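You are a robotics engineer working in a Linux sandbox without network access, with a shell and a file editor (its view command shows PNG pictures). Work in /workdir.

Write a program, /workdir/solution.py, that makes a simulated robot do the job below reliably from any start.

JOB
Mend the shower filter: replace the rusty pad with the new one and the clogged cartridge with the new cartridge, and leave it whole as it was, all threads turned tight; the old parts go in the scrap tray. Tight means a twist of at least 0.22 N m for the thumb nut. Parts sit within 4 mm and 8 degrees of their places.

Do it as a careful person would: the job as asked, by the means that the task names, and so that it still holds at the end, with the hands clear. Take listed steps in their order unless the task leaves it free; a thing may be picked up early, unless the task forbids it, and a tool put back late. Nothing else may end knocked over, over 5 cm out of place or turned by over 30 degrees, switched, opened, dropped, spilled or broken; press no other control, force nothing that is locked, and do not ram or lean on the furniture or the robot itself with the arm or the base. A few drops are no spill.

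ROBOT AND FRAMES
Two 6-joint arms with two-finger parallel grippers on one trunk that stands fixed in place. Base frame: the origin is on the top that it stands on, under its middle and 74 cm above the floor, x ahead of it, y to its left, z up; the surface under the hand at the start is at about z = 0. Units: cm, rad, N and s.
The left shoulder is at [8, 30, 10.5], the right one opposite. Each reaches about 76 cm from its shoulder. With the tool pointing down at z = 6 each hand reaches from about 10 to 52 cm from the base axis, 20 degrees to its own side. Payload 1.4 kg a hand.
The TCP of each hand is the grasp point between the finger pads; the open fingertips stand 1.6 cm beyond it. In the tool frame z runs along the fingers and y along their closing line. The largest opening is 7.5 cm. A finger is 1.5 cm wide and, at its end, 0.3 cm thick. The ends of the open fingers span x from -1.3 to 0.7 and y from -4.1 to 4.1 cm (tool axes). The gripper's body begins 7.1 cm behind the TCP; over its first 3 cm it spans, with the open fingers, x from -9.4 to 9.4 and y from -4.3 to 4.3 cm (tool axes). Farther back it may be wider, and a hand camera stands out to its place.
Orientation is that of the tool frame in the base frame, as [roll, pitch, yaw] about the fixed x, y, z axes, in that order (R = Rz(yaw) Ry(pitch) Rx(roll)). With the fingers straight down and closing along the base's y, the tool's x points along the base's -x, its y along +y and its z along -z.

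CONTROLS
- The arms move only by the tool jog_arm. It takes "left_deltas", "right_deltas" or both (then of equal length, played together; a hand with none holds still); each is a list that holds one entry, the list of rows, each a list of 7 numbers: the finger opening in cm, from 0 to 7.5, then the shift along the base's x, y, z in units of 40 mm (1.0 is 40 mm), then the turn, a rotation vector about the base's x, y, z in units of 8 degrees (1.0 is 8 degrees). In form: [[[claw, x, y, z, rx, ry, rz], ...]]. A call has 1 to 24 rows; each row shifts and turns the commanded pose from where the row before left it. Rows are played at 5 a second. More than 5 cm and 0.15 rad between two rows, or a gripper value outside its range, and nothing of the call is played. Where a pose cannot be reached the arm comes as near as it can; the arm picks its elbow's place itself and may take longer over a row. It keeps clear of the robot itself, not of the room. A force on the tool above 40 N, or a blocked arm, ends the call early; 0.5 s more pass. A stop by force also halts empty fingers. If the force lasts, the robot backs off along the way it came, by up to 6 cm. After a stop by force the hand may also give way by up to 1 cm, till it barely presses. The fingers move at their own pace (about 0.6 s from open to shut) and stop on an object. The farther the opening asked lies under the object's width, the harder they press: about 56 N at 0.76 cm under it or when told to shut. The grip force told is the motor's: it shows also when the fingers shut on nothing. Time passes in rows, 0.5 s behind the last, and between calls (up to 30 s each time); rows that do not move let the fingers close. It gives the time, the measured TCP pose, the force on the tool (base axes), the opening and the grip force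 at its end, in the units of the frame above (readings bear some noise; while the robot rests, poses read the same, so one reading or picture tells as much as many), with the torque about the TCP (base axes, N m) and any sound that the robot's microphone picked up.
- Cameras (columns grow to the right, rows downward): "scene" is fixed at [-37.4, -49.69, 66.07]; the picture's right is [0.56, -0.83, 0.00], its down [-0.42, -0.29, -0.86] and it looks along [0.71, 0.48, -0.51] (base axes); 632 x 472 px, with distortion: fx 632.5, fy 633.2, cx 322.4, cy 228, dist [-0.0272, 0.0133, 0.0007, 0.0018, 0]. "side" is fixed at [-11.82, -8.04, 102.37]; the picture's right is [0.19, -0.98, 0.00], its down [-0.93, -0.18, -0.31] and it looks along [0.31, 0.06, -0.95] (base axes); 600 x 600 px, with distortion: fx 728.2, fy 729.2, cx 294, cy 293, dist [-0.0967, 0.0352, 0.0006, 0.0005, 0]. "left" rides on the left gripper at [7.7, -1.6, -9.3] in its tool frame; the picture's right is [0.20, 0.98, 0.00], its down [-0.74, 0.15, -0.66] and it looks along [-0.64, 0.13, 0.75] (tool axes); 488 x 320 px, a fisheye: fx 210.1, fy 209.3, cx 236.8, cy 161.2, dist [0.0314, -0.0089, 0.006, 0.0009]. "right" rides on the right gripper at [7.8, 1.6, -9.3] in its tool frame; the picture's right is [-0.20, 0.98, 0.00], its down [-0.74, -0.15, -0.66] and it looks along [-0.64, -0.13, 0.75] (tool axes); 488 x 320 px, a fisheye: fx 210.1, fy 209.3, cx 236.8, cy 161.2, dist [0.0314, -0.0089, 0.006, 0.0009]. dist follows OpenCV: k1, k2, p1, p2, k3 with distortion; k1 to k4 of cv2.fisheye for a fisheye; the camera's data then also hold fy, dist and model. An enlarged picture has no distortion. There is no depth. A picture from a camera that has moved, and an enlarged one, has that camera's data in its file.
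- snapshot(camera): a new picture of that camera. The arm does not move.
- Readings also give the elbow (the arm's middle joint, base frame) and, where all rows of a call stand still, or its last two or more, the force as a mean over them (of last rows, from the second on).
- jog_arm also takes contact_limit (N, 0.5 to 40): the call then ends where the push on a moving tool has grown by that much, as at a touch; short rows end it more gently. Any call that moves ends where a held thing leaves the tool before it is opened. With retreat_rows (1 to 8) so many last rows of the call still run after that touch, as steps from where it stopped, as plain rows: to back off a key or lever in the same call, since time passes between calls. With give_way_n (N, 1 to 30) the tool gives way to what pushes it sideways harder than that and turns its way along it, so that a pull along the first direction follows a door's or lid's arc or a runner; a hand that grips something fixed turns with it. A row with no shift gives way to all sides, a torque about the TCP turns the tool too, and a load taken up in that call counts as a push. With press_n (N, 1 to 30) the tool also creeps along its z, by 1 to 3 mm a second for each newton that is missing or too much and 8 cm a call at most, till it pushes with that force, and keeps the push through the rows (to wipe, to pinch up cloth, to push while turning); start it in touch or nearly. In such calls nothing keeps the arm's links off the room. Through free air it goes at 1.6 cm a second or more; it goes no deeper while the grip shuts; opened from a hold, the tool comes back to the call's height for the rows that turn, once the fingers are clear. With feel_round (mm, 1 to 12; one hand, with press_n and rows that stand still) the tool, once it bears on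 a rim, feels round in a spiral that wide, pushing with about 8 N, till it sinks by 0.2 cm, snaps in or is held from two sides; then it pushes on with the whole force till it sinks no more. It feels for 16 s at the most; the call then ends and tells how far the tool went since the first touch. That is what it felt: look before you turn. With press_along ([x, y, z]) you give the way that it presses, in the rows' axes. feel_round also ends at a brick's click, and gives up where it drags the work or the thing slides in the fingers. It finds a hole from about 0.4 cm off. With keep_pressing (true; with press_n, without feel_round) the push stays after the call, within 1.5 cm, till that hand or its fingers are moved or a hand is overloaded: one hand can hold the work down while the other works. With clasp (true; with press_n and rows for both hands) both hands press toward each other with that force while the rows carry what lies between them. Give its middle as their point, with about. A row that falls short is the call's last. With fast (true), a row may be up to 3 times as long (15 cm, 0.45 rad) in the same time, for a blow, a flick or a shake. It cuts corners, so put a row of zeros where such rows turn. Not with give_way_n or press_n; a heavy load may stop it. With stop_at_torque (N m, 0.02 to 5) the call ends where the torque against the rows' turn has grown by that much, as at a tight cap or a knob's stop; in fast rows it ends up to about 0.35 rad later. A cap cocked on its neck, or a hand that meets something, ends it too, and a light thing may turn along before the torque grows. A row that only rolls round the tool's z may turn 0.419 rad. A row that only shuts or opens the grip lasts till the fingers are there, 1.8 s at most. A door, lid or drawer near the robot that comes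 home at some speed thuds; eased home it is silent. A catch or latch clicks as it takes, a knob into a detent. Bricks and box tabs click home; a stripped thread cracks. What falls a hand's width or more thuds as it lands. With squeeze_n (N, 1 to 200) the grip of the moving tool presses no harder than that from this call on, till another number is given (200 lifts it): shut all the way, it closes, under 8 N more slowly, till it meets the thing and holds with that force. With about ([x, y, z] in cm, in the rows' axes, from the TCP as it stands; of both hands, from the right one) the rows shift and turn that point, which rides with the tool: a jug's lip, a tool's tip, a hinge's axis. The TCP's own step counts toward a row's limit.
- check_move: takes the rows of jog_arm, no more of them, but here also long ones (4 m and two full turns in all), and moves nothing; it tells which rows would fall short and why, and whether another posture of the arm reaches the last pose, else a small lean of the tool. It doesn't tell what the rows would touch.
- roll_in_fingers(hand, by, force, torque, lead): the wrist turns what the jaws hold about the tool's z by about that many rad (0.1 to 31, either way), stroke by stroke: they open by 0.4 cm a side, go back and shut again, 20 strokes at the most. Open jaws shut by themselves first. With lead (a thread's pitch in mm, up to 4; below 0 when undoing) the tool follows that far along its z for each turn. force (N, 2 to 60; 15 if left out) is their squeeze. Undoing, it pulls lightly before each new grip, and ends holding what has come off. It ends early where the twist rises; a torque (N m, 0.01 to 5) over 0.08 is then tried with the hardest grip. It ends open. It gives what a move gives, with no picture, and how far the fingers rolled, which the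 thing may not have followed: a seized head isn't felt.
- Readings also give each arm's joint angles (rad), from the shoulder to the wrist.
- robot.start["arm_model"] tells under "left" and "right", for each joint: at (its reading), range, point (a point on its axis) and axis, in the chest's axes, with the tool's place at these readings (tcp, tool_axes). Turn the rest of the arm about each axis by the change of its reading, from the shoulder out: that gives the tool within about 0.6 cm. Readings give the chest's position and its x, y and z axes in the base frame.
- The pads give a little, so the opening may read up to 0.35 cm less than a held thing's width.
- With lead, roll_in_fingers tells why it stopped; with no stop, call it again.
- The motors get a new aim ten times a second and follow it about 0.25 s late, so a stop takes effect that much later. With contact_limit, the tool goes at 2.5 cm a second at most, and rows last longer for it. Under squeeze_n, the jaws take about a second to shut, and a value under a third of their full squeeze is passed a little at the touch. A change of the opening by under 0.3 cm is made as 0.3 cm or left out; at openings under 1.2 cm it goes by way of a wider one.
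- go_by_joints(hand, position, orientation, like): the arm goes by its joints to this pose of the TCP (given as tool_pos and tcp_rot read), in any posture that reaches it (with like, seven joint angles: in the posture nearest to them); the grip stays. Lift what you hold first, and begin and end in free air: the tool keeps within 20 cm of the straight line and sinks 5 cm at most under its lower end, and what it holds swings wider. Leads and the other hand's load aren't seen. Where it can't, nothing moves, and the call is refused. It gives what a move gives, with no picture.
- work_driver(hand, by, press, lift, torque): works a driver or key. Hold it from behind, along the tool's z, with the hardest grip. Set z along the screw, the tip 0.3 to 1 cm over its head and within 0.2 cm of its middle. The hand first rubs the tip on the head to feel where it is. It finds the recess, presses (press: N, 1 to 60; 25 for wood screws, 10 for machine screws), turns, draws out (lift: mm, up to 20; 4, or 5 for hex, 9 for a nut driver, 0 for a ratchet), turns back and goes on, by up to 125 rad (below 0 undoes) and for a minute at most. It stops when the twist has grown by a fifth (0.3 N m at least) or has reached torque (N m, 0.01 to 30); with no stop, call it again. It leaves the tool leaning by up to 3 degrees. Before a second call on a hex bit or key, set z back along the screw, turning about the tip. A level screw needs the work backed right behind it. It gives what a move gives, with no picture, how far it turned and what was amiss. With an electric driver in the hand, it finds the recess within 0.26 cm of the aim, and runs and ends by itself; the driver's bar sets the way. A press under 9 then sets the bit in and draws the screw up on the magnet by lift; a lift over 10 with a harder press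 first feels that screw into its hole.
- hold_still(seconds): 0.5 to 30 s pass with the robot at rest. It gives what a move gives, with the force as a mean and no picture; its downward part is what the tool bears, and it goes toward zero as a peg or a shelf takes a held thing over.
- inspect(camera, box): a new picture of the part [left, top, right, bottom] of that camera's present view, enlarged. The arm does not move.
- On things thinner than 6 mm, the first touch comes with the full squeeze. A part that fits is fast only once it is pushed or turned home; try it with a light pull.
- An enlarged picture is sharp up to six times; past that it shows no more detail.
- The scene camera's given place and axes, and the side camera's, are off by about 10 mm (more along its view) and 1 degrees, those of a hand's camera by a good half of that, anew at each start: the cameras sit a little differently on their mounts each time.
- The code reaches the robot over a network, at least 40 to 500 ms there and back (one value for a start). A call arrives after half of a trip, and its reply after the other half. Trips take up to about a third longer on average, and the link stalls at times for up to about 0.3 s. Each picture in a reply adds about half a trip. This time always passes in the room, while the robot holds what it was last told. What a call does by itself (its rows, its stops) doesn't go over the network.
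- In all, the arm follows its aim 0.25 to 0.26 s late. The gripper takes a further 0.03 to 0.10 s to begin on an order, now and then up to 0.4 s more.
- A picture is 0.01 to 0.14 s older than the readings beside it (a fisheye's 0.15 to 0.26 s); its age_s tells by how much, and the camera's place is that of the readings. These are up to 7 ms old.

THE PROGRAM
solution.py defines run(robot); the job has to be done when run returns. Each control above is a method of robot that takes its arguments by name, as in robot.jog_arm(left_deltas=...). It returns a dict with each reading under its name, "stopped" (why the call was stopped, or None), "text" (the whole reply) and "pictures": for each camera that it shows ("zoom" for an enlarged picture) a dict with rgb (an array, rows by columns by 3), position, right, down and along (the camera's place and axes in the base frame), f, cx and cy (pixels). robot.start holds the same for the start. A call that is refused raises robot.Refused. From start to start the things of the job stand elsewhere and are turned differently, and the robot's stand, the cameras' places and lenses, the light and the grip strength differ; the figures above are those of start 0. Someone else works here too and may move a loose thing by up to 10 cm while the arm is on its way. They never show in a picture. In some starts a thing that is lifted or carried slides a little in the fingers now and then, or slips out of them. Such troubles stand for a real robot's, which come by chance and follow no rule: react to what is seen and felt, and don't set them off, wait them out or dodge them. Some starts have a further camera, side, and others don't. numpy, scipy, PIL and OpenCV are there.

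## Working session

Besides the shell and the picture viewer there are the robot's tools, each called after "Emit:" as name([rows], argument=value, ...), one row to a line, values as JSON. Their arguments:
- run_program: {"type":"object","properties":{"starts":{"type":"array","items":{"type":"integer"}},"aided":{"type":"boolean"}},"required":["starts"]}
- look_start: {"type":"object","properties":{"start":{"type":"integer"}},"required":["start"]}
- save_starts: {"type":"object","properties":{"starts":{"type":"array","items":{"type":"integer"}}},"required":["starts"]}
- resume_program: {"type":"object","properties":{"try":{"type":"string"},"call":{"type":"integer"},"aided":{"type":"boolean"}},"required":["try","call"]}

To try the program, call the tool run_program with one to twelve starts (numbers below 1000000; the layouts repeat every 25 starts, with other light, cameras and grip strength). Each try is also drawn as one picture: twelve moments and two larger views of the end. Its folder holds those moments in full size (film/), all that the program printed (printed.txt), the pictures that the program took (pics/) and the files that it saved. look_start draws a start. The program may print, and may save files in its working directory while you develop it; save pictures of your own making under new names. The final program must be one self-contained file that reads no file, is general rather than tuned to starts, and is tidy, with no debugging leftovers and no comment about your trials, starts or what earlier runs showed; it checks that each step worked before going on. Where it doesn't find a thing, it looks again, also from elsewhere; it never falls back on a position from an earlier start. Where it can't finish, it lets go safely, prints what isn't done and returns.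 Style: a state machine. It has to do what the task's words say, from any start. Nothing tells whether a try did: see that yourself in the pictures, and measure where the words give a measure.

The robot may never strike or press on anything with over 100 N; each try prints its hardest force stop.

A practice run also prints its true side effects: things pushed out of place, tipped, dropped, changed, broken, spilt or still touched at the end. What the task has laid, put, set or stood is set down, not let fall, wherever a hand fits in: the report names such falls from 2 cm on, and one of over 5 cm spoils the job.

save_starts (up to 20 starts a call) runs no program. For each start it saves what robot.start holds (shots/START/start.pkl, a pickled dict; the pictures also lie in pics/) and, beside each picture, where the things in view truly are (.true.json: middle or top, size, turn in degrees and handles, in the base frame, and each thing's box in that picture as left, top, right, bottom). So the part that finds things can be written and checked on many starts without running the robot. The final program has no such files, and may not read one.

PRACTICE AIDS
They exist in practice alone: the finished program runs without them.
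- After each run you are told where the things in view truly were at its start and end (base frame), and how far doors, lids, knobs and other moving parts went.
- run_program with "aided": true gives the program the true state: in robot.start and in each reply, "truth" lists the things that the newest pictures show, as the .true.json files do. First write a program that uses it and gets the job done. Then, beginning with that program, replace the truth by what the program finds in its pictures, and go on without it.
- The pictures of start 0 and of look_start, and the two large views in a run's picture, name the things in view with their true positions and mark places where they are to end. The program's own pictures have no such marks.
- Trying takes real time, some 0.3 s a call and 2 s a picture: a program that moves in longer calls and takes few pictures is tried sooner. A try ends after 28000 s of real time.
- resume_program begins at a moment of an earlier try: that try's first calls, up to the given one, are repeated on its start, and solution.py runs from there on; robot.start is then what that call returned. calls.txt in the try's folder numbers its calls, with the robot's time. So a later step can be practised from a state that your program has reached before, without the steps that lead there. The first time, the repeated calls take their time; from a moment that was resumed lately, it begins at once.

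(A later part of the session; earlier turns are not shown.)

```bash
cd /workdir/dev && cat src/65_bench.py | head -c 29000
```

```text
# ---------------------------------------------------------------- the parts, and the bench that they stand on

TIP = 16.3                  # the height of the rod's end
OVER_TIP = 1.3              # how far above it a part is carried
HANGING = 6.5               # the height of the bell's mouth when its roof rests on the rod's end
FILTER_BOXES = (4.5, 5, 0.8), (1.4, 6.2, 3.6)
TRAY_FLOOR = 0.4
PAD_MIDDLE = 0.76           # from the finger tips
GOOD_FIT, SURE_FIT = 0.55, 0.72
GUESSES = 4                 # how many of a picture's likely places get a close look
PITCH = 0.125
NUT_TRAVEL = 0.78           # from its seat to the end of the thread
YAWS = deg(np.r_[-135, -127.5, -120:121:15, 127.5, 135])
TABLE_MIDDLE, TABLE_SPAN = np.array([22.0, 0.0, 0.0]), (28, 54)
LEAFLET_MIDDLE, LEAFLET_SPAN = np.array([52.0, 0.0, 0.0]), (20, 32)
LOOKOUTS = [(0.6, 17, 22, 0, -0.31, 0), (1.25, 17, 22, 0, -0.31, 0), (-0.1, 17, 22, 0, -0.31, 0),
            (-0.6, 19, 21, 0, -0.2, 0), (0.2, 20, 21, 0, -0.12, 0), (0.9, 20, 21, 0, -0.12, 0)]
REST = (-0.7, 20, 24, 0, -0.4, 0)


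@dataclass
class Hold:
    """The pose of a part's base in the tool's frame."""
    rot: np.ndarray
    pos: np.ndarray

    def tool(self, arm, base, yaw):
        """The tool's pose that rests the part on base; the yaw is counted from the base's bearing."""
        rot = about_z(arm.bearing(base) + yaw) @ self.rot.T
        return base - apply(rot, self.pos), rot


@dataclass(eq=False)
class Part:
    """A round part. It rests on its base, the point under its middle, tipped toward its yaw by its pitch: 0 degrees
    when it stands, 90 or -90 when it lies, 180 upside down. Its place is rod, table, tray, hand or unknown."""
    name: str
    model: object
    radius: float
    height: float
    seat: float             # the height of its base on the rod
    grip: float             # how far above its base the finger tips take it
    squeeze: float
    rod_tilts: tuple        # the tool's tilts, in degrees, that keep the gripper clear of the rod
    tilts: tuple
    place: str = "rod"
    base: np.ndarray = None
    pitch: int = 0
    yaw: float = 0.0
    soft: bool = False
    rusty: bool = None      # tells an old part from the new one of the same shape
    sided: bool = False     # whether its ends differ
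    held_model: object = None
    tipped_model: object = None
    rough_model: object = None
    gates: tuple = (TIP,)   # the heights of its base at which it may catch on its way down the rod

    @property
    def opening(self):
        return 2 * self.radius + 1.7

    @property
    def size(self):
        return np.hypot(self.radius, self.height / 2)

    @property
    def level(self):
        """The height of its top in the whole filter."""
        return self.seat + self.height

    @property
    def hangs(self):
        return self.place == "rod" and self.base is not None and self.base[2] > self.seat + 1

    @property
    def lying(self):
        return abs(self.pitch) == 90

    @property
    def top(self):
        return 2 * self.radius if self.lying else self.height

    @property
    def footprint(self):
        return self.size if self.lying else self.radius

    @property
    def slip(self):
        """How far it may slide down in the fingers and still be held."""
        return 0.75 * (self.top - self.tips()[2])

    def tipped(self, angle):
        return replace(self, pitch=(self.pitch + angle + 90) % 360 - 90)

    def ways(self):
        """All pitches and yaws that describe it as it rests."""
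        if not self.lying:
            return [self]
        ways = [self, replace(self.tipped(180), yaw=self.yaw + np.pi)]
        return ways if self.sided else ways + [way.tipped(180) for way in ways]

    def frame(self):
        """The rotation and position of its own frame in that of its base."""
        rot = turn([0, deg(self.pitch), 0])
        return rot, self.top / 2 * UP - self.height / 2 * rot[:, 2]

    def edges(self, eye, count=48):
        if self.pitch * eye[0] < 0 and not self.sided:
            return self.tipped(180).edges(eye, count)
        rot, pos = self.frame()
        special = self.tipped_model if self.pitch else self.held_model if self.place == "hand" else None
        return mapped((special or self.model)(rot.T @ (eye - pos), count), rot, pos)

    def tips(self):
        """Where the finger tips take it, seen from its base."""
        if self.lying:
            rot, pos = self.frame()
            return pos + (self.grip + PAD_MIDDLE) * rot[:, 2] - PAD_MIDDLE * UP
        return UP * (min(self.grip, self.height - 1.38) if self.pitch else self.grip)

    def hold(self, tilt, lean=0):
        """The hold at a tilt of the tool; a part that lies may also be taken with the tool leaning round it."""
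        rot = tool_rot(0.0, deg(tilt)).T
        middle = [-0.18 - PAD_MIDDLE * deg(tilt), 0, 1.6] + rot @ (self.top / 2 * UP - self.tips())
        rot = rot @ turn([deg(lean), 0, 0])
        return Hold(rot, middle - self.top / 2 * rot[:, 2])

    def yaws(self, arm):
        """The yaws from which it can be taken."""
        return wrap(self.yaw - arm.bearing(self.base[None])) if self.lying else YAWS

    def hover(self, place):
        """How far above its grip the hand, full or empty, is clear of the place."""
        above = self.top - self.tips()[2]
        if place == "rod":
            return max(TIP + OVER_TIP - (HANGING if self.hangs else self.seat), above + 1.6)
        return max(above + 2.4, 4.6 if place == "tray" else 3.0)

    def balls(self, hold):
        """Balls in the tool's frame that fill the held part, also where it would be after sliding down."""
        radius, (rot, pos) = min(self.radius, self.height / 2), self.frame()
        levels = np.linspace(radius, self.height - radius, 3)
        centres = np.unique(np.vstack([circle(self.radius - radius, z, 8)[0] for z in levels]).round(3), axis=0)
        centres = np.vstack([centres @ rot.T + pos - sunk * UP for sunk in (0, self.slip)])
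        return np.c_[centres @ hold.rot.T + hold.pos, np.full(len(centres), radius)]

    def post(self, base):
        return Post(base, self.footprint + 0.3, base[2] + self.top)

    def put(self, fit):
        self.base, self.yaw = fit.pos + self.top / 2 * (fit.rot[:, 2] - UP), heading(fit.rot[:, 0])


def lean_of(rot):
    return np.arccos(min(1.0, rot[2, 2]))


def best_fit(fits, good_enough):
    """The first of the fits that is good enough, else the best."""
    tried = []
    for fit in fits:
        tried.append(fit)
        if fit.score > good_enough:
            break
    return max(tried, key=lambda fit: fit.score)


def zoom_on(arm, part, base, span):
    return arm.zoom(base + part.top / 2 * UP, 1.15 * part.size + span)


def fit_level(view, part, base, span):
    """The fit of a part that rests level within span of base; one that makes no sense scores nothing."""
    rot, spread = about_z(part.yaw), [0.015, 0.015, 0.25 if part.lying else 0.001, span, span, 0.3]
    start = slide(view, part.edges, rot, base, span, frame=np.eye(3))
    reaches = in_pixels(view, start, *[0.7] * part.lying, 0.3, 0.16, 0.09)
    starts = start + np.outer([0, 0.4, -0.4], unit(at_height(view.eye - start, 0)))
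    fit = best_fit((fit_edges(view, part.edges, rot, pos, spread, reaches, (rot, base)) for pos in starts), 0.8)
    fit.score *= fit.count > 35 and lean_of(fit.rot) < deg(6) and abs(fit.pos[2] - base[2]) < 1.2
    return fit


def fit_propped(view, part, base, span, lean):
    """The fit of a part that leans on something; only a very good one scores."""
    rot, sight = about_z(part.yaw) @ turn([0, lean, 0]), unit(view.eye - base)
    rise = max(0.0, 0.3 + part.size * abs(lean) - base[2])
    start = slide(view, part.edges, rot, base + part.top / 2 * (UP - rot[:, 2]) + rise * sight, span)
    reaches = in_pixels(view, start, 0.7, 0.4, 0.25, 0.16, 0.09)
    fit = fit_edges(view, part.edges, rot, start, [0.2, 0.2, 0.25 if part.lying else 0.001, 1.2, 1.2, 1.2], reaches)
    fit.score *= fit.score > 0.8 and fit.count > 50 and lean_of(fit.rot) < deg(35) and -0.5 < fit.pos[2] < 3.5
    return fit


def fit_part(view, part, base, span):
    level = fit_level(view, part, base, span)
    leans = (0, 0.3, -0.3) if level.score < SURE_FIT and part.base is not None else ()
    return best_fit([level, *(fit_propped(view, part, base, span, lean) for lean in leans)], 1.0)


def look_at(arm, part, base, span):
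    """The fit of a part that rests within span of base, or None."""
    fit = fit_part(zoom_on(arm, part, base, span), part, base, span)
    return fit if fit.score > GOOD_FIT else None


def look_in_fingers(arm, part, hold):
    """How the part now sits in the fingers, or None if the picture does not tell."""
    pos, rot = arm.pose()
    frame, base = rot @ hold.rot, pos + rot @ hold.pos
    view = arm.zoom(base + (part.top - part.slip) / 2 * frame[:, 2], 1.2 * part.size + 0.8 + part.slip / 2)
    squash = np.diag([1, (arm.width + 0.1) / (2 * part.radius) if part.soft else 1, 1])
    both, pivot, wide = np.kron(np.eye(2), frame), pos + rot[:, 2], max(1.2, part.slip)

    def model(eye):
        return mapped(part.edges(eye), squash, 0.0)

    def fit_from(angle, span):
        swing, loose = turn(angle * frame[:, 1]), max(0.8, span)
        spread = both @ np.diag(np.array([0.03, 0.12 + abs(angle), 0.001, loose, 0.12, loose]) ** 2) @ both.T
        start = pivot + swing @ (base - pivot)
        if span:
            start = slide(view, model, swing @ frame, start, span, frame=frame.T[[0, 2, 1]])
        reaches = in_pixels(view, base, 0.3, 0.16, 0.09)
        return fit_edges(view, model, swing @ frame, start, spread, reaches, (frame, base))

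    fit = best_fit(map(fit_from, [0, 0, 0.2, -0.2, 0.4, -0.4, 0.6, -0.6, 0.8, -0.8], [0] + [wide] * 9), 0.78)
    if fit.score < (SURE_FIT if part.held_model else GOOD_FIT):
        return None
    return Hold(rot.T @ fit.rot, rot.T @ (fit.pos - pos))


def looks_rusty(view, part):
    """Whether the side of the part that faces the camera is brown."""
    rot, pos = part.frame()
    rot, pos = about_z(part.yaw) @ rot, part.base + about_z(part.yaw) @ pos
    wall = rim(part.radius - 0.15, 0.55 * part.height, rot.T @ (view.eye - pos), 24, True)[0][2:-2]
    red, _, blue = np.median(view.sample("any", view.project(wall @ rot.T + pos)), 0)
    return red > 1.7 * blue


def find_square(view, model, guesses, doubt=0.5):
    """The best fit of the tray or the leaflet to a picture, or None."""
    spread = [0.003, 0.003, 0.1, 1.5, 1.5, 0.1]
    fits = [fit_edges(view, model, about_z(yaw), pos, spread, in_pixels(view, pos, 2, 1, 0.6))
            for pos, yaw in islice(guesses, GUESSES)]
    fits = [fit for fit in fits if fit.score > 0.78 and fit.score * fit.count > 18 and fit.doubt() < doubt]
    return max(fits, key=lambda fit: fit.score * fit.count, default=None)


def table_pose(fit):
    return at_height(fit.pos, heading(fit.rot[:, 0]))


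class Bench:
    """What is known of the things on the table, and the looks that find it out."""

    def __init__(self, robot):
        self.arms = [Arm(robot, side, self.obstacles) for side in ("left", "right")]
        self.site = self.tray = self.leaflet = None       # each (x, y, yaw)
        self.site_spread, self.leaflet_fits = [4.0, 4.0, 0.15], []
        rigid = dict(rod_tilts=(-25, -35), tilts=(-25, -35, -10, 8, 26))
        pad = dict(rod_tilts=(20, 26, 31), tilts=(-25, 20, 26, -10, -35, 5, 31), soft=True)
        self.parts = [
            Part("thumb nut", nut_model, 1.8, 1.8, 15.1, 0.9, 45, **rigid, sided=True),
            Part("sealing ring", ring_model, 1.3, 0.9, 14.2, 0.34, 18, **rigid),
            Part("filter bell", bell_model, 2.9, 10.2, 4.0, 5.5, 25, (-30, -38), (-30, -38, -15, 5, 26), sided=True,
                 held_model=held_bell_model, tipped_model=tipped_bell_model, gates=(13.2, HANGING)),
            Part("spreader disc", disc_model, 2.25, 1.2, 12.0, 0.38, 20, **rigid),
            Part("clogged cartridge", cartridge_model, 2.2, 6.0, 6.0, 3.8, 18, **rigid, rusty=True,
                 rough_model=clogged_cartridge_model),
            Part("rusty pad", pad_model, 2.15, 2.0, 4.0, 0.45, 5, **pad, rusty=True),
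            Part("new pad", new_pad_model, 2.15, 2.0, 4.0, 0.45, 3, **pad, rusty=False, place="unknown",
                 tipped_model=pad_model),
            Part("new cartridge", cartridge_model, 2.2, 6.0, 6.0, 3.8, 18, **rigid, rusty=False, place="unknown")]

    # ---- what stands where

    def on_rod(self, z):
        return at_height(self.site, z)

    def stack(self):
        return sorted((part for part in self.parts if part.place == "rod"), key=lambda part: part.level)

    def filter_body(self):
        if self.site is None:
            return []
        plate, ports = (box((-x, -y, 0), (x, y, z), self.site[2], self.on_rod(0)) for x, y, z in FILTER_BOXES)
        return [plate, ports, Post(self.site, 3.8, 4.1), Post(self.site, 0.5, TIP),
                *[Post(self.site, part.radius, TIP + 0.5 if part.hangs else part.level) for part in self.stack()]]

    def tray_body(self, hollow=False):
        if self.tray is None:
            return []
        low, middle = (7.0 if hollow else -7.5, -7.5, 0), at_height(self.tray, 0)
        return [box(low, (7.5, 7.5, 3), self.tray[2] + side * np.pi / 2, middle) for side in range(4 if hollow else 1)]

    def furniture(self):
        leaflet = [] if self.leaflet is None else [leaflet_block(self.leaflet[2], at_height(self.leaflet, 0))]
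        shifts = [at_height(arm.calibration.foot_shift(), 0) for arm in self.arms]
        feet = [arm.foot + shift for arm, shift in zip(self.arms, shifts)]
        plates = [box((-5, -11, 0), (5, 11, 6.5), 0.0, foot) for foot in feet]
        return [Post(np.mean(shifts, 0), 5.5, 80), *[Post(foot, 5, 12) for foot in feet], *plates, *leaflet]

    def loose(self, but=None):
        return [part.post(part.base) for part in self.parts if part.place in ("table", "tray") and part.name != but]

    def obstacles(self, arm):
        return [Block([(UP, 0 * UP)], np.eye(3), 0 * UP), *self.furniture(), *self.filter_body(), *self.tray_body(),
                *self.loose(), *[other.body(other.q) for other in self.arms if other is not arm]]

    def resting_arms(self, but):
        return [arm.body(arm.posture(arm.mirrored(REST))) for arm in self.arms if arm is not but]

    def go(self, arm, stance):
        arm.travel_to(arm.mirrored(stance))

    def make_way(self, arm):
        for other in self.arms:
            if other is not arm:
                self.go(other, REST)

    # ---- calibration

    def recalibrate(self):
        site = np.zeros(3) if self.site is None else self.site
        site = calibrate([arm.calibration for arm in self.arms], site, self.site_spread)
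        if self.site is not None:
            self.site = site

    def fix_site(self):
        """From here on the filter is the landmark that everything else is measured from."""
        self.site_spread = [0.01, 0.01, 0.001]
        for part in self.parts:
            if part.place == "rod":
                part.base = self.on_rod(part.seat)

    def sight_fingers(self, arm):
        pos, rot = arm.pose()
        view, model = View(arm.zoom(pos + rot[:, 2], 5).lens, *arm.calibration.mount()), finger_model(OPEN)
        start = slide(view, model, np.eye(3), np.zeros(3), 1.6, 0.8)
        fit = fit_edges(view, model, np.eye(3), start, [0.01] * 3 + [0.7] * 3)
        if fit.score > 0.6:
            arm.calibration.add(None, None, view, fit, of_fingers=True)
            self.recalibrate()
        return fit.score > 0.6

    def sight_filter(self, arm, site=None):
        """Adds a sighting of the whole filter; the fewer the arm has, the farther it searches."""
        known = min(2, arm.calibration.count())
        site = self.site if site is None else site
        view, foot = arm.zoom(at_height(site, 8), (15, 12, 11)[known]), at_height(site, 0)
        starts = [turn(k * deg(4) * axis) for axis in np.eye(3) for k in (-1, 1)] if known < 2 else []
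        if self.site is None:
            starts += list(about_z(deg(np.arange(12, 180, 12))))
        best = None
        for start in [np.eye(3), *starts]:
            rot = start @ about_z(site[2])
            pos = slide(view, whole_filter_model, rot, foot, (8, 3, 1.5)[known], (4, 1.5, 0)[known])
            fit = fit_edges(view, whole_filter_model, rot, pos, [0.08] * 3 + [2] * 3, (14, 8, 4, 3))
            if best is None or fit.score > best.score:
                best = fit
            if best.score > 0.85:
                break
        if best.score < SURE_FIT or not min(best.shares) > 0.5:
            return False
        if self.site is None:
            self.site = at_height(best.pos + 8 * best.rot[:, 2], heading(best.rot[:, 0]))
        arm.calibration.add(arm.q, arm.slack, view, best)
        self.recalibrate()
        return True

    def find_filter(self):
        for stance in LOOKOUTS:
            for arm in self.arms:
                self.go(arm, stance)
                guesses = scan(arm.snapshot(), crown_model, TABLE_MIDDLE, (20, 30), 0.6)
                if any(self.sight_filter(arm, base) for base, _ in islice(guesses, GUESSES)):
                    return
                self.go(arm, LOOKOUTS[0])
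        raise Trouble("the filter is nowhere to be seen")

    def sight_all_round(self, arm, count, careful=False):
        """Adds sightings from postures that are as unlike each other as can be."""
        seen = 0
        for attempt in range(2 * count):
            stances = arm.viewpoints(self.on_rod(8), 9, (20, 55 if careful else 42), careful)
            if seen == count or not len(stances):
                break
            postures = arm.reach(stances)[0]
            novelty = length((postures[:, None] - arm.visited) * [2.5, 1, 1, 1, 1, 0.5]).min(1)
            if arm.calibration.count() == 0:
                novelty = np.minimum(novelty, 0.3 * attempt) - np.abs(stances[:, 3])
            arm.travel_to(stances[np.argmax(novelty - 0.12 * length(postures - arm.q))])
            arm.visited.append(arm.q)
            seen += self.sight_filter(arm)
        if arm.calibration.count() < 3:
            raise Trouble(f"the {arm.side} camera does not make out the filter")

    # ---- finding things

    def find_leaflet(self, view):
        """Takes the pose on which enough of its edges agree, in this picture and those before."""
        yaws = deg(np.arange(-32, 33, 4))
        guesses = scan(view, leaflet_model, LEAFLET_MIDDLE, LEAFLET_SPAN, 1.2, yaws, 0.2, from_eye=False)
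        fit = find_square(view, leaflet_model, guesses)
        if fit is not None:
            self.leaflet_fits.append(fit)
            poses = np.array([table_pose(each) for each in self.leaflet_fits])
            weights = np.array([each.score ** 2 * each.count for each in self.leaflet_fits])
            weights = weights * (length((poses[:, None] - poses) * [1, 1, 25]) < 4)
            weights = weights[weights.sum(1).argmax()]
            if weights.sum() > 32:
                self.leaflet = np.average(poses, 0, weights)

    def find_tray(self, view, centre=TABLE_MIDDLE, span=TABLE_SPAN, doubt=0.5):
        guesses = scan(view, tray_model, centre, span, 1.2, deg(np.arange(-45, 45, 9)), 0.3)
        fit = find_square(view, tray_model, guesses, doubt)
        if fit is not None:
            self.tray = table_pose(fit)
        return fit is not None

    def search_tray(self):
        centre = at_height(self.tray, 0)
        if not self.look_round(centre, 12, lambda arm: self.find_tray(arm.snapshot(), centre, 13)):
            self.tray = None
            raise Trouble("the scrap tray is not where it was")

    def tray_shift(self, arm):
        """Sees the tray anew and tells how far it lies from where it was; what it holds has gone with it."""
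        before, contents = self.tray, [part for part in self.parts if part.place == "tray"]
        if not self.find_tray(arm.snapshot(), before, 13):
            self.search_tray()
        shift, swing = at_height(self.tray - before, 0), about_z(wrap(4 * (self.tray[2] - before[2])) / 4)
        for part in contents if length(shift) > 1.5 else ():
            part.base = at_height(self.tray, 0) + swing @ (part.base - at_height(before, 0))
        return shift

    def find_part(self, arm, view, part, centre=TABLE_MIDDLE, span=TABLE_SPAN):
        """Looks in a picture for the part; one that was in hand before may have fallen over."""
        ways = [(0, 0.45, [0.0])] + [(90, 0.6, deg(np.arange(-90, 90, 15)))] * (part.base is not None)
        for pitch, grain, yaws in ways:
            rough = replace(part, pitch=pitch, model=part.rough_model or part.model)
            guesses = scan(view, lambda eye: rough.edges(eye, 18), centre, span, grain, yaws, 0.42)
            for base, yaw in islice((each for each in guesses if self.in_sight(rough, each[0], view.eye)), GUESSES):
                seen = self.identify(arm, replace(part, pitch=pitch, yaw=yaw), base)
                if seen is not None:
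                    part.base, part.pitch, part.yaw = seen.base, seen.pitch, seen.yaw
                    part.place = "tray" if self.in_tray(seen.base) else "table"
                    return True
        return False

    def in_sight(self, part, base, eye):
        """Whether nothing else is known to stand on base, or to hide the part there from the eye."""
        sight = np.linspace(base + part.top / 2 * UP, eye, 60)
        return all(thing.distance(base + UP) > 0 and thing.distance(sight).min() > -0.6
                   for thing in [*self.furniture(), *self.filter_body(), *self.loose(part.name)])

    def identify(self, arm, guess, base):
        """The part as a close look shows it, if that leaves no doubt what it is and which way round."""
        view = zoom_on(arm, guess, base, 1.2)
        ways = [guess.tipped(angle) for angle in ((0, 180) if guess.sided else (0,))]
        fits = [fit_part(view, way, base, 1.2) for way in ways]
        shares = [fit.score and np.nanmean(fit.shares) - lean_of(fit.rot) / 2 for fit in fits]
        seen, fit = ways[np.argmax(shares)], fits[np.argmax(shares)]
        seen.put(fit)
        least = SURE_FIT if guess.held_model else GOOD_FIT + 0.1 * bool(seen.pitch)
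        if fit.score < least or guess.sided and np.ptp(shares) < 0.1:
            return None
        return seen if guess.rusty is None or guess.rusty == looks_rusty(view, seen) else None

    def find_on_rod(self, arm, part):
        """Looks whether the part sits in its place; the nut may be anywhere on its thread."""
        travel = NUT_TRAVEL if part.model is nut_model else 0.0
        fit = look_at(arm, part, self.on_rod(part.seat + travel / 2), 0.5)
        if fit is None or length(fit.pos[:2] - self.site[:2]) > 0.7 or fit.pos[2] > part.seat + travel + 0.6:
            return False
        part.base, part.place = self.on_rod(np.clip(fit.pos[2], part.seat, part.seat + travel)), "rod"
        return True

    def find_hanging(self, arm, part):
        """Looks whether the part is the bell and hangs on the rod's end, which has missed its hole."""
        if part.model is not bell_model:
            return False
        base = self.on_rod(HANGING)
        view = zoom_on(arm, part, base, 1.0)
        reaches = in_pixels(view, base, 0.7, 0.4, 0.25, 0.16, 0.09)
        fit = fit_edges(view, hanging_bell_model, np.eye(3), base, [0.1, 0.1, 0.001, 0.4, 0.4, 0.15], reaches)
        if fit.score < SURE_FIT or fit.count < 40:
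            return False
        part.base, part.place = base, "rod"
        return True

    def in_tray(self, point):
        return any(thing.distance(at_height(point, 1)) < 0 for thing in self.tray_body())

    def missing(self):
        names = [name for name, pose in (("leaflet", self.leaflet), ("scrap tray", self.tray)) if pose is None]
        return names + [part.name for part in self.parts if part.place == "unknown"]

    def look_round(self, centre, radius, finds):
        """Looks at a place from one viewpoint after another, until finds(arm) is true; tells whether it is."""
        for arm in sorted(self.arms, key=lambda each: length(each.foot - centre)):
            self.make_way(arm)
            stances, used = arm.viewpoints(centre, radius, (20, 42)), []
            for _ in range(3 if len(stances) else 0):
                pos, rot = arm.pose_at(stances)
                eyes = pos + apply(rot, arm.calibration.mount()[0])
                novelty = cdist(eyes, eyes[used]).min(1) if used else 0
                way = length((stances - arm.stance(*arm.pose())) * STANCE_SCALE)
                used.append(np.argmax(novelty - 0.2 * way - 0.6 * length(eyes[:, :2] - centre[:2])))
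                arm.travel_to(stances[used[-1]])
                if finds(arm):
                    return True
        return False

    def search_near(self, part):
        last = at_height(part.base, 0)
        return self.look_round(last, 9, lambda arm: self.find_part(arm, arm.snapshot(), part, last, 24))

    def search_rod(self, part):
        """Looks for the part on the rod, if its seat is free."""
        part.pitch = 0
        return all(other.level < part.level for other in self.stack()) and self.look_round(
            self.on_rod(part.seat + part.height / 2), part.size + 2,
            lambda arm: self.find_hanging(arm, part) or self.find_on_rod(arm, part))

    def search(self, part):
        """Looks for a lost part on the rod and round the place where it last was, the likelier first."""
        if length(part.base[:2] - self.site[:2]) < 3.5:
            return self.search_rod(part) or self.search_near(part)
        return self.search_near(part) or self.search_rod(part)

    def survey(self):
        """Looks over the table from one lookout after another, until nothing is missing."""
        if not self.missing():
            return
        for lookouts in (LOOKOUTS[:3], LOOKOUTS[3:]):
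            for arm in self.arms[::-1]:
                self.make_way(arm)
                for stance in lookouts:
                    self.go(arm, stance)
                    view = arm.snapshot()
                    self.find_leaflet(view)
                    if self.tray is None:
                        self.find_tray(view, doubt=2.0)
                    for part in self.parts:
                        if part.place == "unknown":
                            self.find_part(arm, view, part)
                    if not self.missing():
                        return
        raise Trouble("not to be seen: " + ", ".join(self.missing()))
```

```bash
cd /workdir/dev && cat src/65_bench.py | tail -c +29001; cat src/70_plan.py
```

```text
# ---------------------------------------------------------------- which hand takes a part, how, and where to

FALLEN_TILTS = (-47, -44, -40, -30, -20, -5, 10, 20, 29, 33, 36)      # at which a fallen part may be taken
ROLL = 4.0                                                            # how far the hand goes to roll one free


@dataclass
class Move:
    part: Part
    arm: Arm
    grasp: Hold             # as planned
    hold: Hold              # as last seen
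    goal: str
    target: np.ndarray
    yaw: float = 0.0
    landing: tuple = None   # the pitch and hold with which a fallen part is set down
    wary: bool = False      # whether the hold is in doubt


@dataclass
class Stroke:
    ease: float
    low: float
    high: float
    entry: float            # the yaw at which the hand comes down on the nut and leaves it

    @property
    def span(self):
        return self.high - self.low


def clears_table(arm, part, hold):
    """Whether fingers, gripper and camera stay off what the part rests on."""
    balls = arm.hand(part.opening, NO_LOAD)
    heights = (balls[:, :3] - hold.pos) @ hold.rot[:, 2] - balls[:, 3]
    return (heights > np.where(balls[:, 2] < -3, 0.5, 0.1)).all()


def landings(arm, part, grasp, tilt):
    """The ways in which a fallen part that was taken at this tilt can be set down: a quarter turn on, or so nearly
    that it settles, and else as it lay. Each is the part as it then rests, the hold on it, and a cost."""
    middle = grasp.pos + part.top / 2 * grasp.rot[:, 2]
    for quarters in (-1, 1, 0) if part.pitch else (0,):
        landed = part.tipped(90 * quarters)
        for short in range(0, 15 if landed.top > 2.5 else 25, 2):
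            rot = landed.hold(tilt + quarters * (90 - short)).rot
            hold = Hold(rot, middle - landed.top / 2 * rot[:, 2])
            if not (quarters and landed.pitch == 180) and clears_table(arm, landed, hold):
                yield landed, hold, 0.2 * short if quarters else 8 + 0.05 * abs(tilt + 20)
                break


class Planner:
    def __init__(self, bench):
        self.bench, self.kept_free = bench, {}

    def ease(self, arm, part, hold, bases, place, rise=None, yaws=YAWS):
        """How well the hand gets at the part on each base from each yaw; minus infinity where it cannot."""
        bench = self.bench
        things = [*bench.furniture(), *bench.loose(part.name), *bench.tray_body(hollow=place == "tray")]
        things += bench.resting_arms(arm) + ([] if place == "rod" else bench.filter_body())
        heights = np.multiply.outer([0, rise or part.hover(place)], UP)[:, None, None]
        stances = arm.stance(*hold.tool(arm, bases[:, None] + heights, yaws))
        gaps, margins = arm.clearance(stances, things, arm.hand(part.opening, NO_LOAD))
        gap, margin, strain = gaps.min(0), margins.min(0), 0.15 * np.maximum(stances[0, ..., 1] - 44, 0)
        ease = np.interp(gap, [0.2, 0.7, 3.5], [-4, 0.7, 3.5]) + np.interp(margin, [0, 0.04, 0.2], [-3, 0.4, 2])
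        ease -= 0.3 * np.abs(yaws) + strain
        for stance in arm.shunned:
            away = (stances[0] - stance) * STANCE_SCALE * [1, 1, 0, 1, 1, 1]
            ease -= 3 * (length(away) < 6) + 1.5 * (length(away[..., :2]) < 6)
        return np.where((gap > 0.2) & (margin > 0), ease, -np.inf)

    def best_yaw(self, arm, part, hold, base, place, yaws=YAWS):
        if place == "rod" and part.model is nut_model:
            return self.stroke(arm, part, hold).entry
        ease = self.ease(arm, part, hold, base[None], place, yaws=yaws)[0]
        if np.isinf(ease.max()):
            raise Trouble(f"the {arm.side} hand cannot get there with the {part.name}")
        return yaws[ease.argmax()]

    def stroke(self, arm, nut, hold):
        """The best range of yaws, up to a third of a turn, through which the hand can turn the nut."""
        seat = self.bench.on_rod(nut.seat)[None]
        ease, entry = (self.ease(arm, nut, hold, seat, "rod", rise)[0] for rise in (1.3, None))
        ranges = [slice(i, i + steps + 1) for steps in range(3, 9) for i in range(len(YAWS) - steps)]
        worth = [min(ease[each].min(), entry[each].max()) + 0.6 * (len(YAWS[each]) - 9) for each in ranges]
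        best = ranges[np.argmax(worth)]
        return Stroke(max(worth), YAWS[best][0], YAWS[best][-1], YAWS[best][entry[best].argmax()])

    def spots(self, part, place):
        """Where the part may be put in this place, and what each spot is worth."""
        bench = self.bench
        if place == "rod":
            return bench.on_rod(part.seat)[None], np.zeros(1)
        if place == "tray":
            offsets = np.mgrid[-3.2:3.3:1.6, -3.2:3.3:1.6, 0:1].reshape(3, -1).T
            spots = offsets @ about_z(bench.tray[2]).T + at_height(bench.tray, TRAY_FLOOR)
            room = [np.full(len(spots), 9.0)] + [thing.distance(spots) for thing in bench.loose(part.name)]
            free = np.min(room, 0) > part.footprint + 1
            first = not any(other.place == "tray" for other in bench.parts)
            return spots[free], length(offsets[free]) * (0.5 if first else -0.15)
        spots = np.mgrid[8:45:3.5, -42:43:3.5, 0:1].reshape(3, -1).T
        fixed = [*bench.furniture(), *bench.filter_body(), *bench.tray_body()]
        loose = bench.loose(part.name) + [post for other, post in self.kept_free.items()
                                          if other.name != part.name and other.place == "rod"]
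        room = [thing.distance(spots + UP) - part.top / 2 for thing in fixed]
        room += [thing.distance(spots + UP) - max(part.top, thing.top) / 2 for thing in loose]
        room = np.min(room, 0) - part.footprint
        worth = 0.6 * np.minimum(room, 9.0 if part.pitch else 5.5) - 0.06 * length(spots - bench.on_rod(0))
        return spots[room > 1], worth[room > 1]

    def rate(self, part, bases, place, wanted, least=-np.inf):
        """The ease for each arm and tilt, as far as wanted, at each base; one under least does not count."""
        table = np.full((2, len(part.tilts), len(bases)), -np.inf)
        for a, t in np.argwhere(wanted):
            arm, tilt = self.bench.arms[a], part.tilts[t]
            near = length(bases - arm.foot) < 60
            if place == "rod" and tilt not in part.rod_tilts or not near.any():
                continue
            if place == "rod" and part.model is nut_model:
                table[a, t] = self.stroke(arm, part, part.hold(tilt)).ease
            else:
                table[a, t, near] = self.ease(arm, part, part.hold(tilt), bases[near], place).max(1)
        return np.where(table < least, -np.inf, table) - 0.3 * np.arange(len(part.tilts))[:, None]

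    def move(self, part, goal):
        """The move that takes the part to its goal or, where one grip cannot, to a spot where it is taken anew."""
        return self.move_with_ease(part, goal, -1.0) or self.move_with_ease(part, goal, -np.inf)

    def move_with_ease(self, part, goal, least):
        everything = np.ones((2, len(part.tilts)), bool)
        source = self.rate(part, part.base[None], part.place, everything, least)
        spots, worth = self.spots(part, goal)
        target = self.rate(part, spots, goal, np.isfinite(source[..., 0]) if goal == "table" else everything)
        options = source + target + worth
        if np.isinf(options.max(initial=-np.inf)) and goal != "table" and np.isfinite(source.max()):
            target, goal = (target + worth).max(-1, keepdims=True, initial=-np.inf), "table"
            spots, worth = self.spots(part, goal)
            stage = self.rate(part, spots, goal, np.isfinite(np.maximum(source, target))[..., 0], least + 1)
            options = source + stage + (stage + target).max((0, 1)) + worth
        if np.isinf(options.max(initial=-np.inf)):
            return None
        a, t, spot = np.unravel_index(options.argmax(), options.shape)
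        return Move(part, self.bench.arms[a], part.hold(part.tilts[t]), part.hold(part.tilts[t]), goal, spots[spot])

    def stand_up(self, part):
        """The move that brings a fallen part a quarter turn nearer to standing. Where the hand cannot take it so,
        the move lays it down in the open, with its underside pointing away from the arm."""
        grips = [part.grip] + [grip for grip in (0.6 * part.grip, 1.35 * part.grip) if grip + 2 < part.height]
        ways, options = [replace(way, grip=grip) for way in part.ways() for grip in grips], []
        for arm, way, tilt, lean in product(self.bench.arms, ways, FALLEN_TILTS, (0, -17, 17)):
            grasp = way.hold(tilt, lean)
            ease = self.ease(arm, way, grasp, way.base[None], way.place, yaws=way.yaws(arm)).max()
            ease -= 0.08 * abs(lean) + 0.7 * abs(way.grip - part.grip)
            if np.isfinite(ease) and (way.lying or not lean) and clears_table(arm, way, grasp):
                options += [(ease - cost, arm, way, grasp, landed, hold)
                            for landed, hold, cost in landings(arm, way, grasp, tilt)]
        for _, arm, way, grasp, landed, hold in sorted(options, key=lambda option: -option[0]):
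            spots, worth = self.spots(landed, "table")
            pointing = -3 * np.sin(deg(landed.pitch)) * np.cos(YAWS + arm.random.normal(0, 0.7))
            worth = worth[:, None] + self.ease(arm, landed, hold, spots, "table") + pointing
            if np.isfinite(worth.max(initial=-np.inf)):
                spot, yaw = np.unravel_index((worth + arm.random.random(worth.shape)).argmax(), worth.shape)
                part.pitch, part.yaw = way.pitch, way.yaw
                return Move(part, arm, grasp, grasp, "table", spots[spot], YAWS[yaw], (landed.pitch, hold))
        return None

    def roll(self, part):
        """The move in which one finger of the open hand rolls a lying part away from what it lies against."""
        bench, options = self.bench, []
        things = [*bench.furniture(), *bench.filter_body(), *bench.tray_body(hollow=True), *bench.loose(part.name)]
        for arm, way, tilt, side, level in product(bench.arms, part.ways()[:2], (-35, -20, 0, 20), (-1, 1), (0.6, 0.8)):
            way = replace(way, grip=way.height / 2 - PAD_MIDDLE)
            grasp, across = way.hold(tilt), side * about_z(way.yaw)[:, 1]
            hold = Hold(grasp.rot, grasp.pos - grasp.rot @ [0, side * 0.5, level * way.top - way.tips()[2]])
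            bases = way.base + np.outer([0, 0.5, 1], ROLL * across)
            ease = self.ease(arm, way, hold, bases, way.place, yaws=way.yaws(arm)).min()
            room = np.min([thing.distance(bases + 0.5 * UP) for thing in things], 0)
            if np.isfinite(ease) and room[1] > room[0]:
                options.append((ease + min(room[2], 6) - 5 * level, way, Move(part, arm, hold, hold, "table", bases[2])))
        if not options:
            return None
        _, way, move = max(options, key=lambda option: option[0])
        part.pitch, part.yaw = way.pitch, way.yaw
        return move

    def redirect(self, move, goal):
        """Gives a move whose part is in the hand the best spot that the hand gets to as it holds it now."""
        spots, worth = self.spots(move.part, goal)
        worth = worth[:, None] + self.ease(move.arm, move.part, move.hold, spots, goal)
        if np.isinf(worth.max(initial=-np.inf)):
            raise Trouble(f"there is no room for the {move.part.name} on the {goal}")
        (spot, yaw), move.goal = np.unravel_index(worth.argmax(), worth.shape), goal
        move.target, move.yaw = spots[spot], YAWS[yaw]

    def keep_room_for(self, part):
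        move = self.move(part, "table")
        self.kept_free = {part: part.post(move.target)} if move else {}

    def working_stances(self, arm):
        """Stances over the whole filter that are like those in which the hand will work at the rod."""
        stances = []
        for part in self.bench.parts[0], self.bench.parts[5]:
            hold = part.hold(max(part.rod_tilts))
            ease = self.ease(arm, part, hold, part.base[None], "rod")[0]
            sides = [YAWS < -0.5, YAWS > 0.5] + ([] if part.soft else [np.abs(YAWS) < 0.3])
            yaws = [YAWS[side][ease[side].argmax()] for side in sides if np.isfinite(ease[side].max())]
            stances += [arm.stance(*hold.tool(arm, self.bench.on_rod(TIP + 3), yaw)) for yaw in yaws]
        obstacles = self.bench.obstacles(arm)
        return [stance for stance in stances if np.greater(arm.clearance(stance, obstacles), (1, 0.01)).all()]

    def beside_rod(self, move):
        """Poses near the rod's end in which the held part shows against a clear background, the best first."""
        arm, over = move.arm, self.bench.on_rod(TIP + OVER_TIP)
        pos, rot = move.hold.tool(arm, over, move.yaw)
        sides = apply(about_z(deg([0, 180, 90, 270])), unit(at_height(rot[:, 1], 0)))
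        places = pos + (move.part.radius + 2.6) * sides
        gap, margin = arm.clearance(arm.stance(places, np.array([rot] * 4)), self.bench.obstacles(arm))
        ease = np.minimum(gap, 2) + 20 * np.minimum(margin, 0.1) - [0, 0, 0.8, 0.8]
        return [(places[i], rot) for i in np.argsort(-ease) if gap[i] > 0.3 and margin[i] > 0.02] + [(pos, rot)]
```

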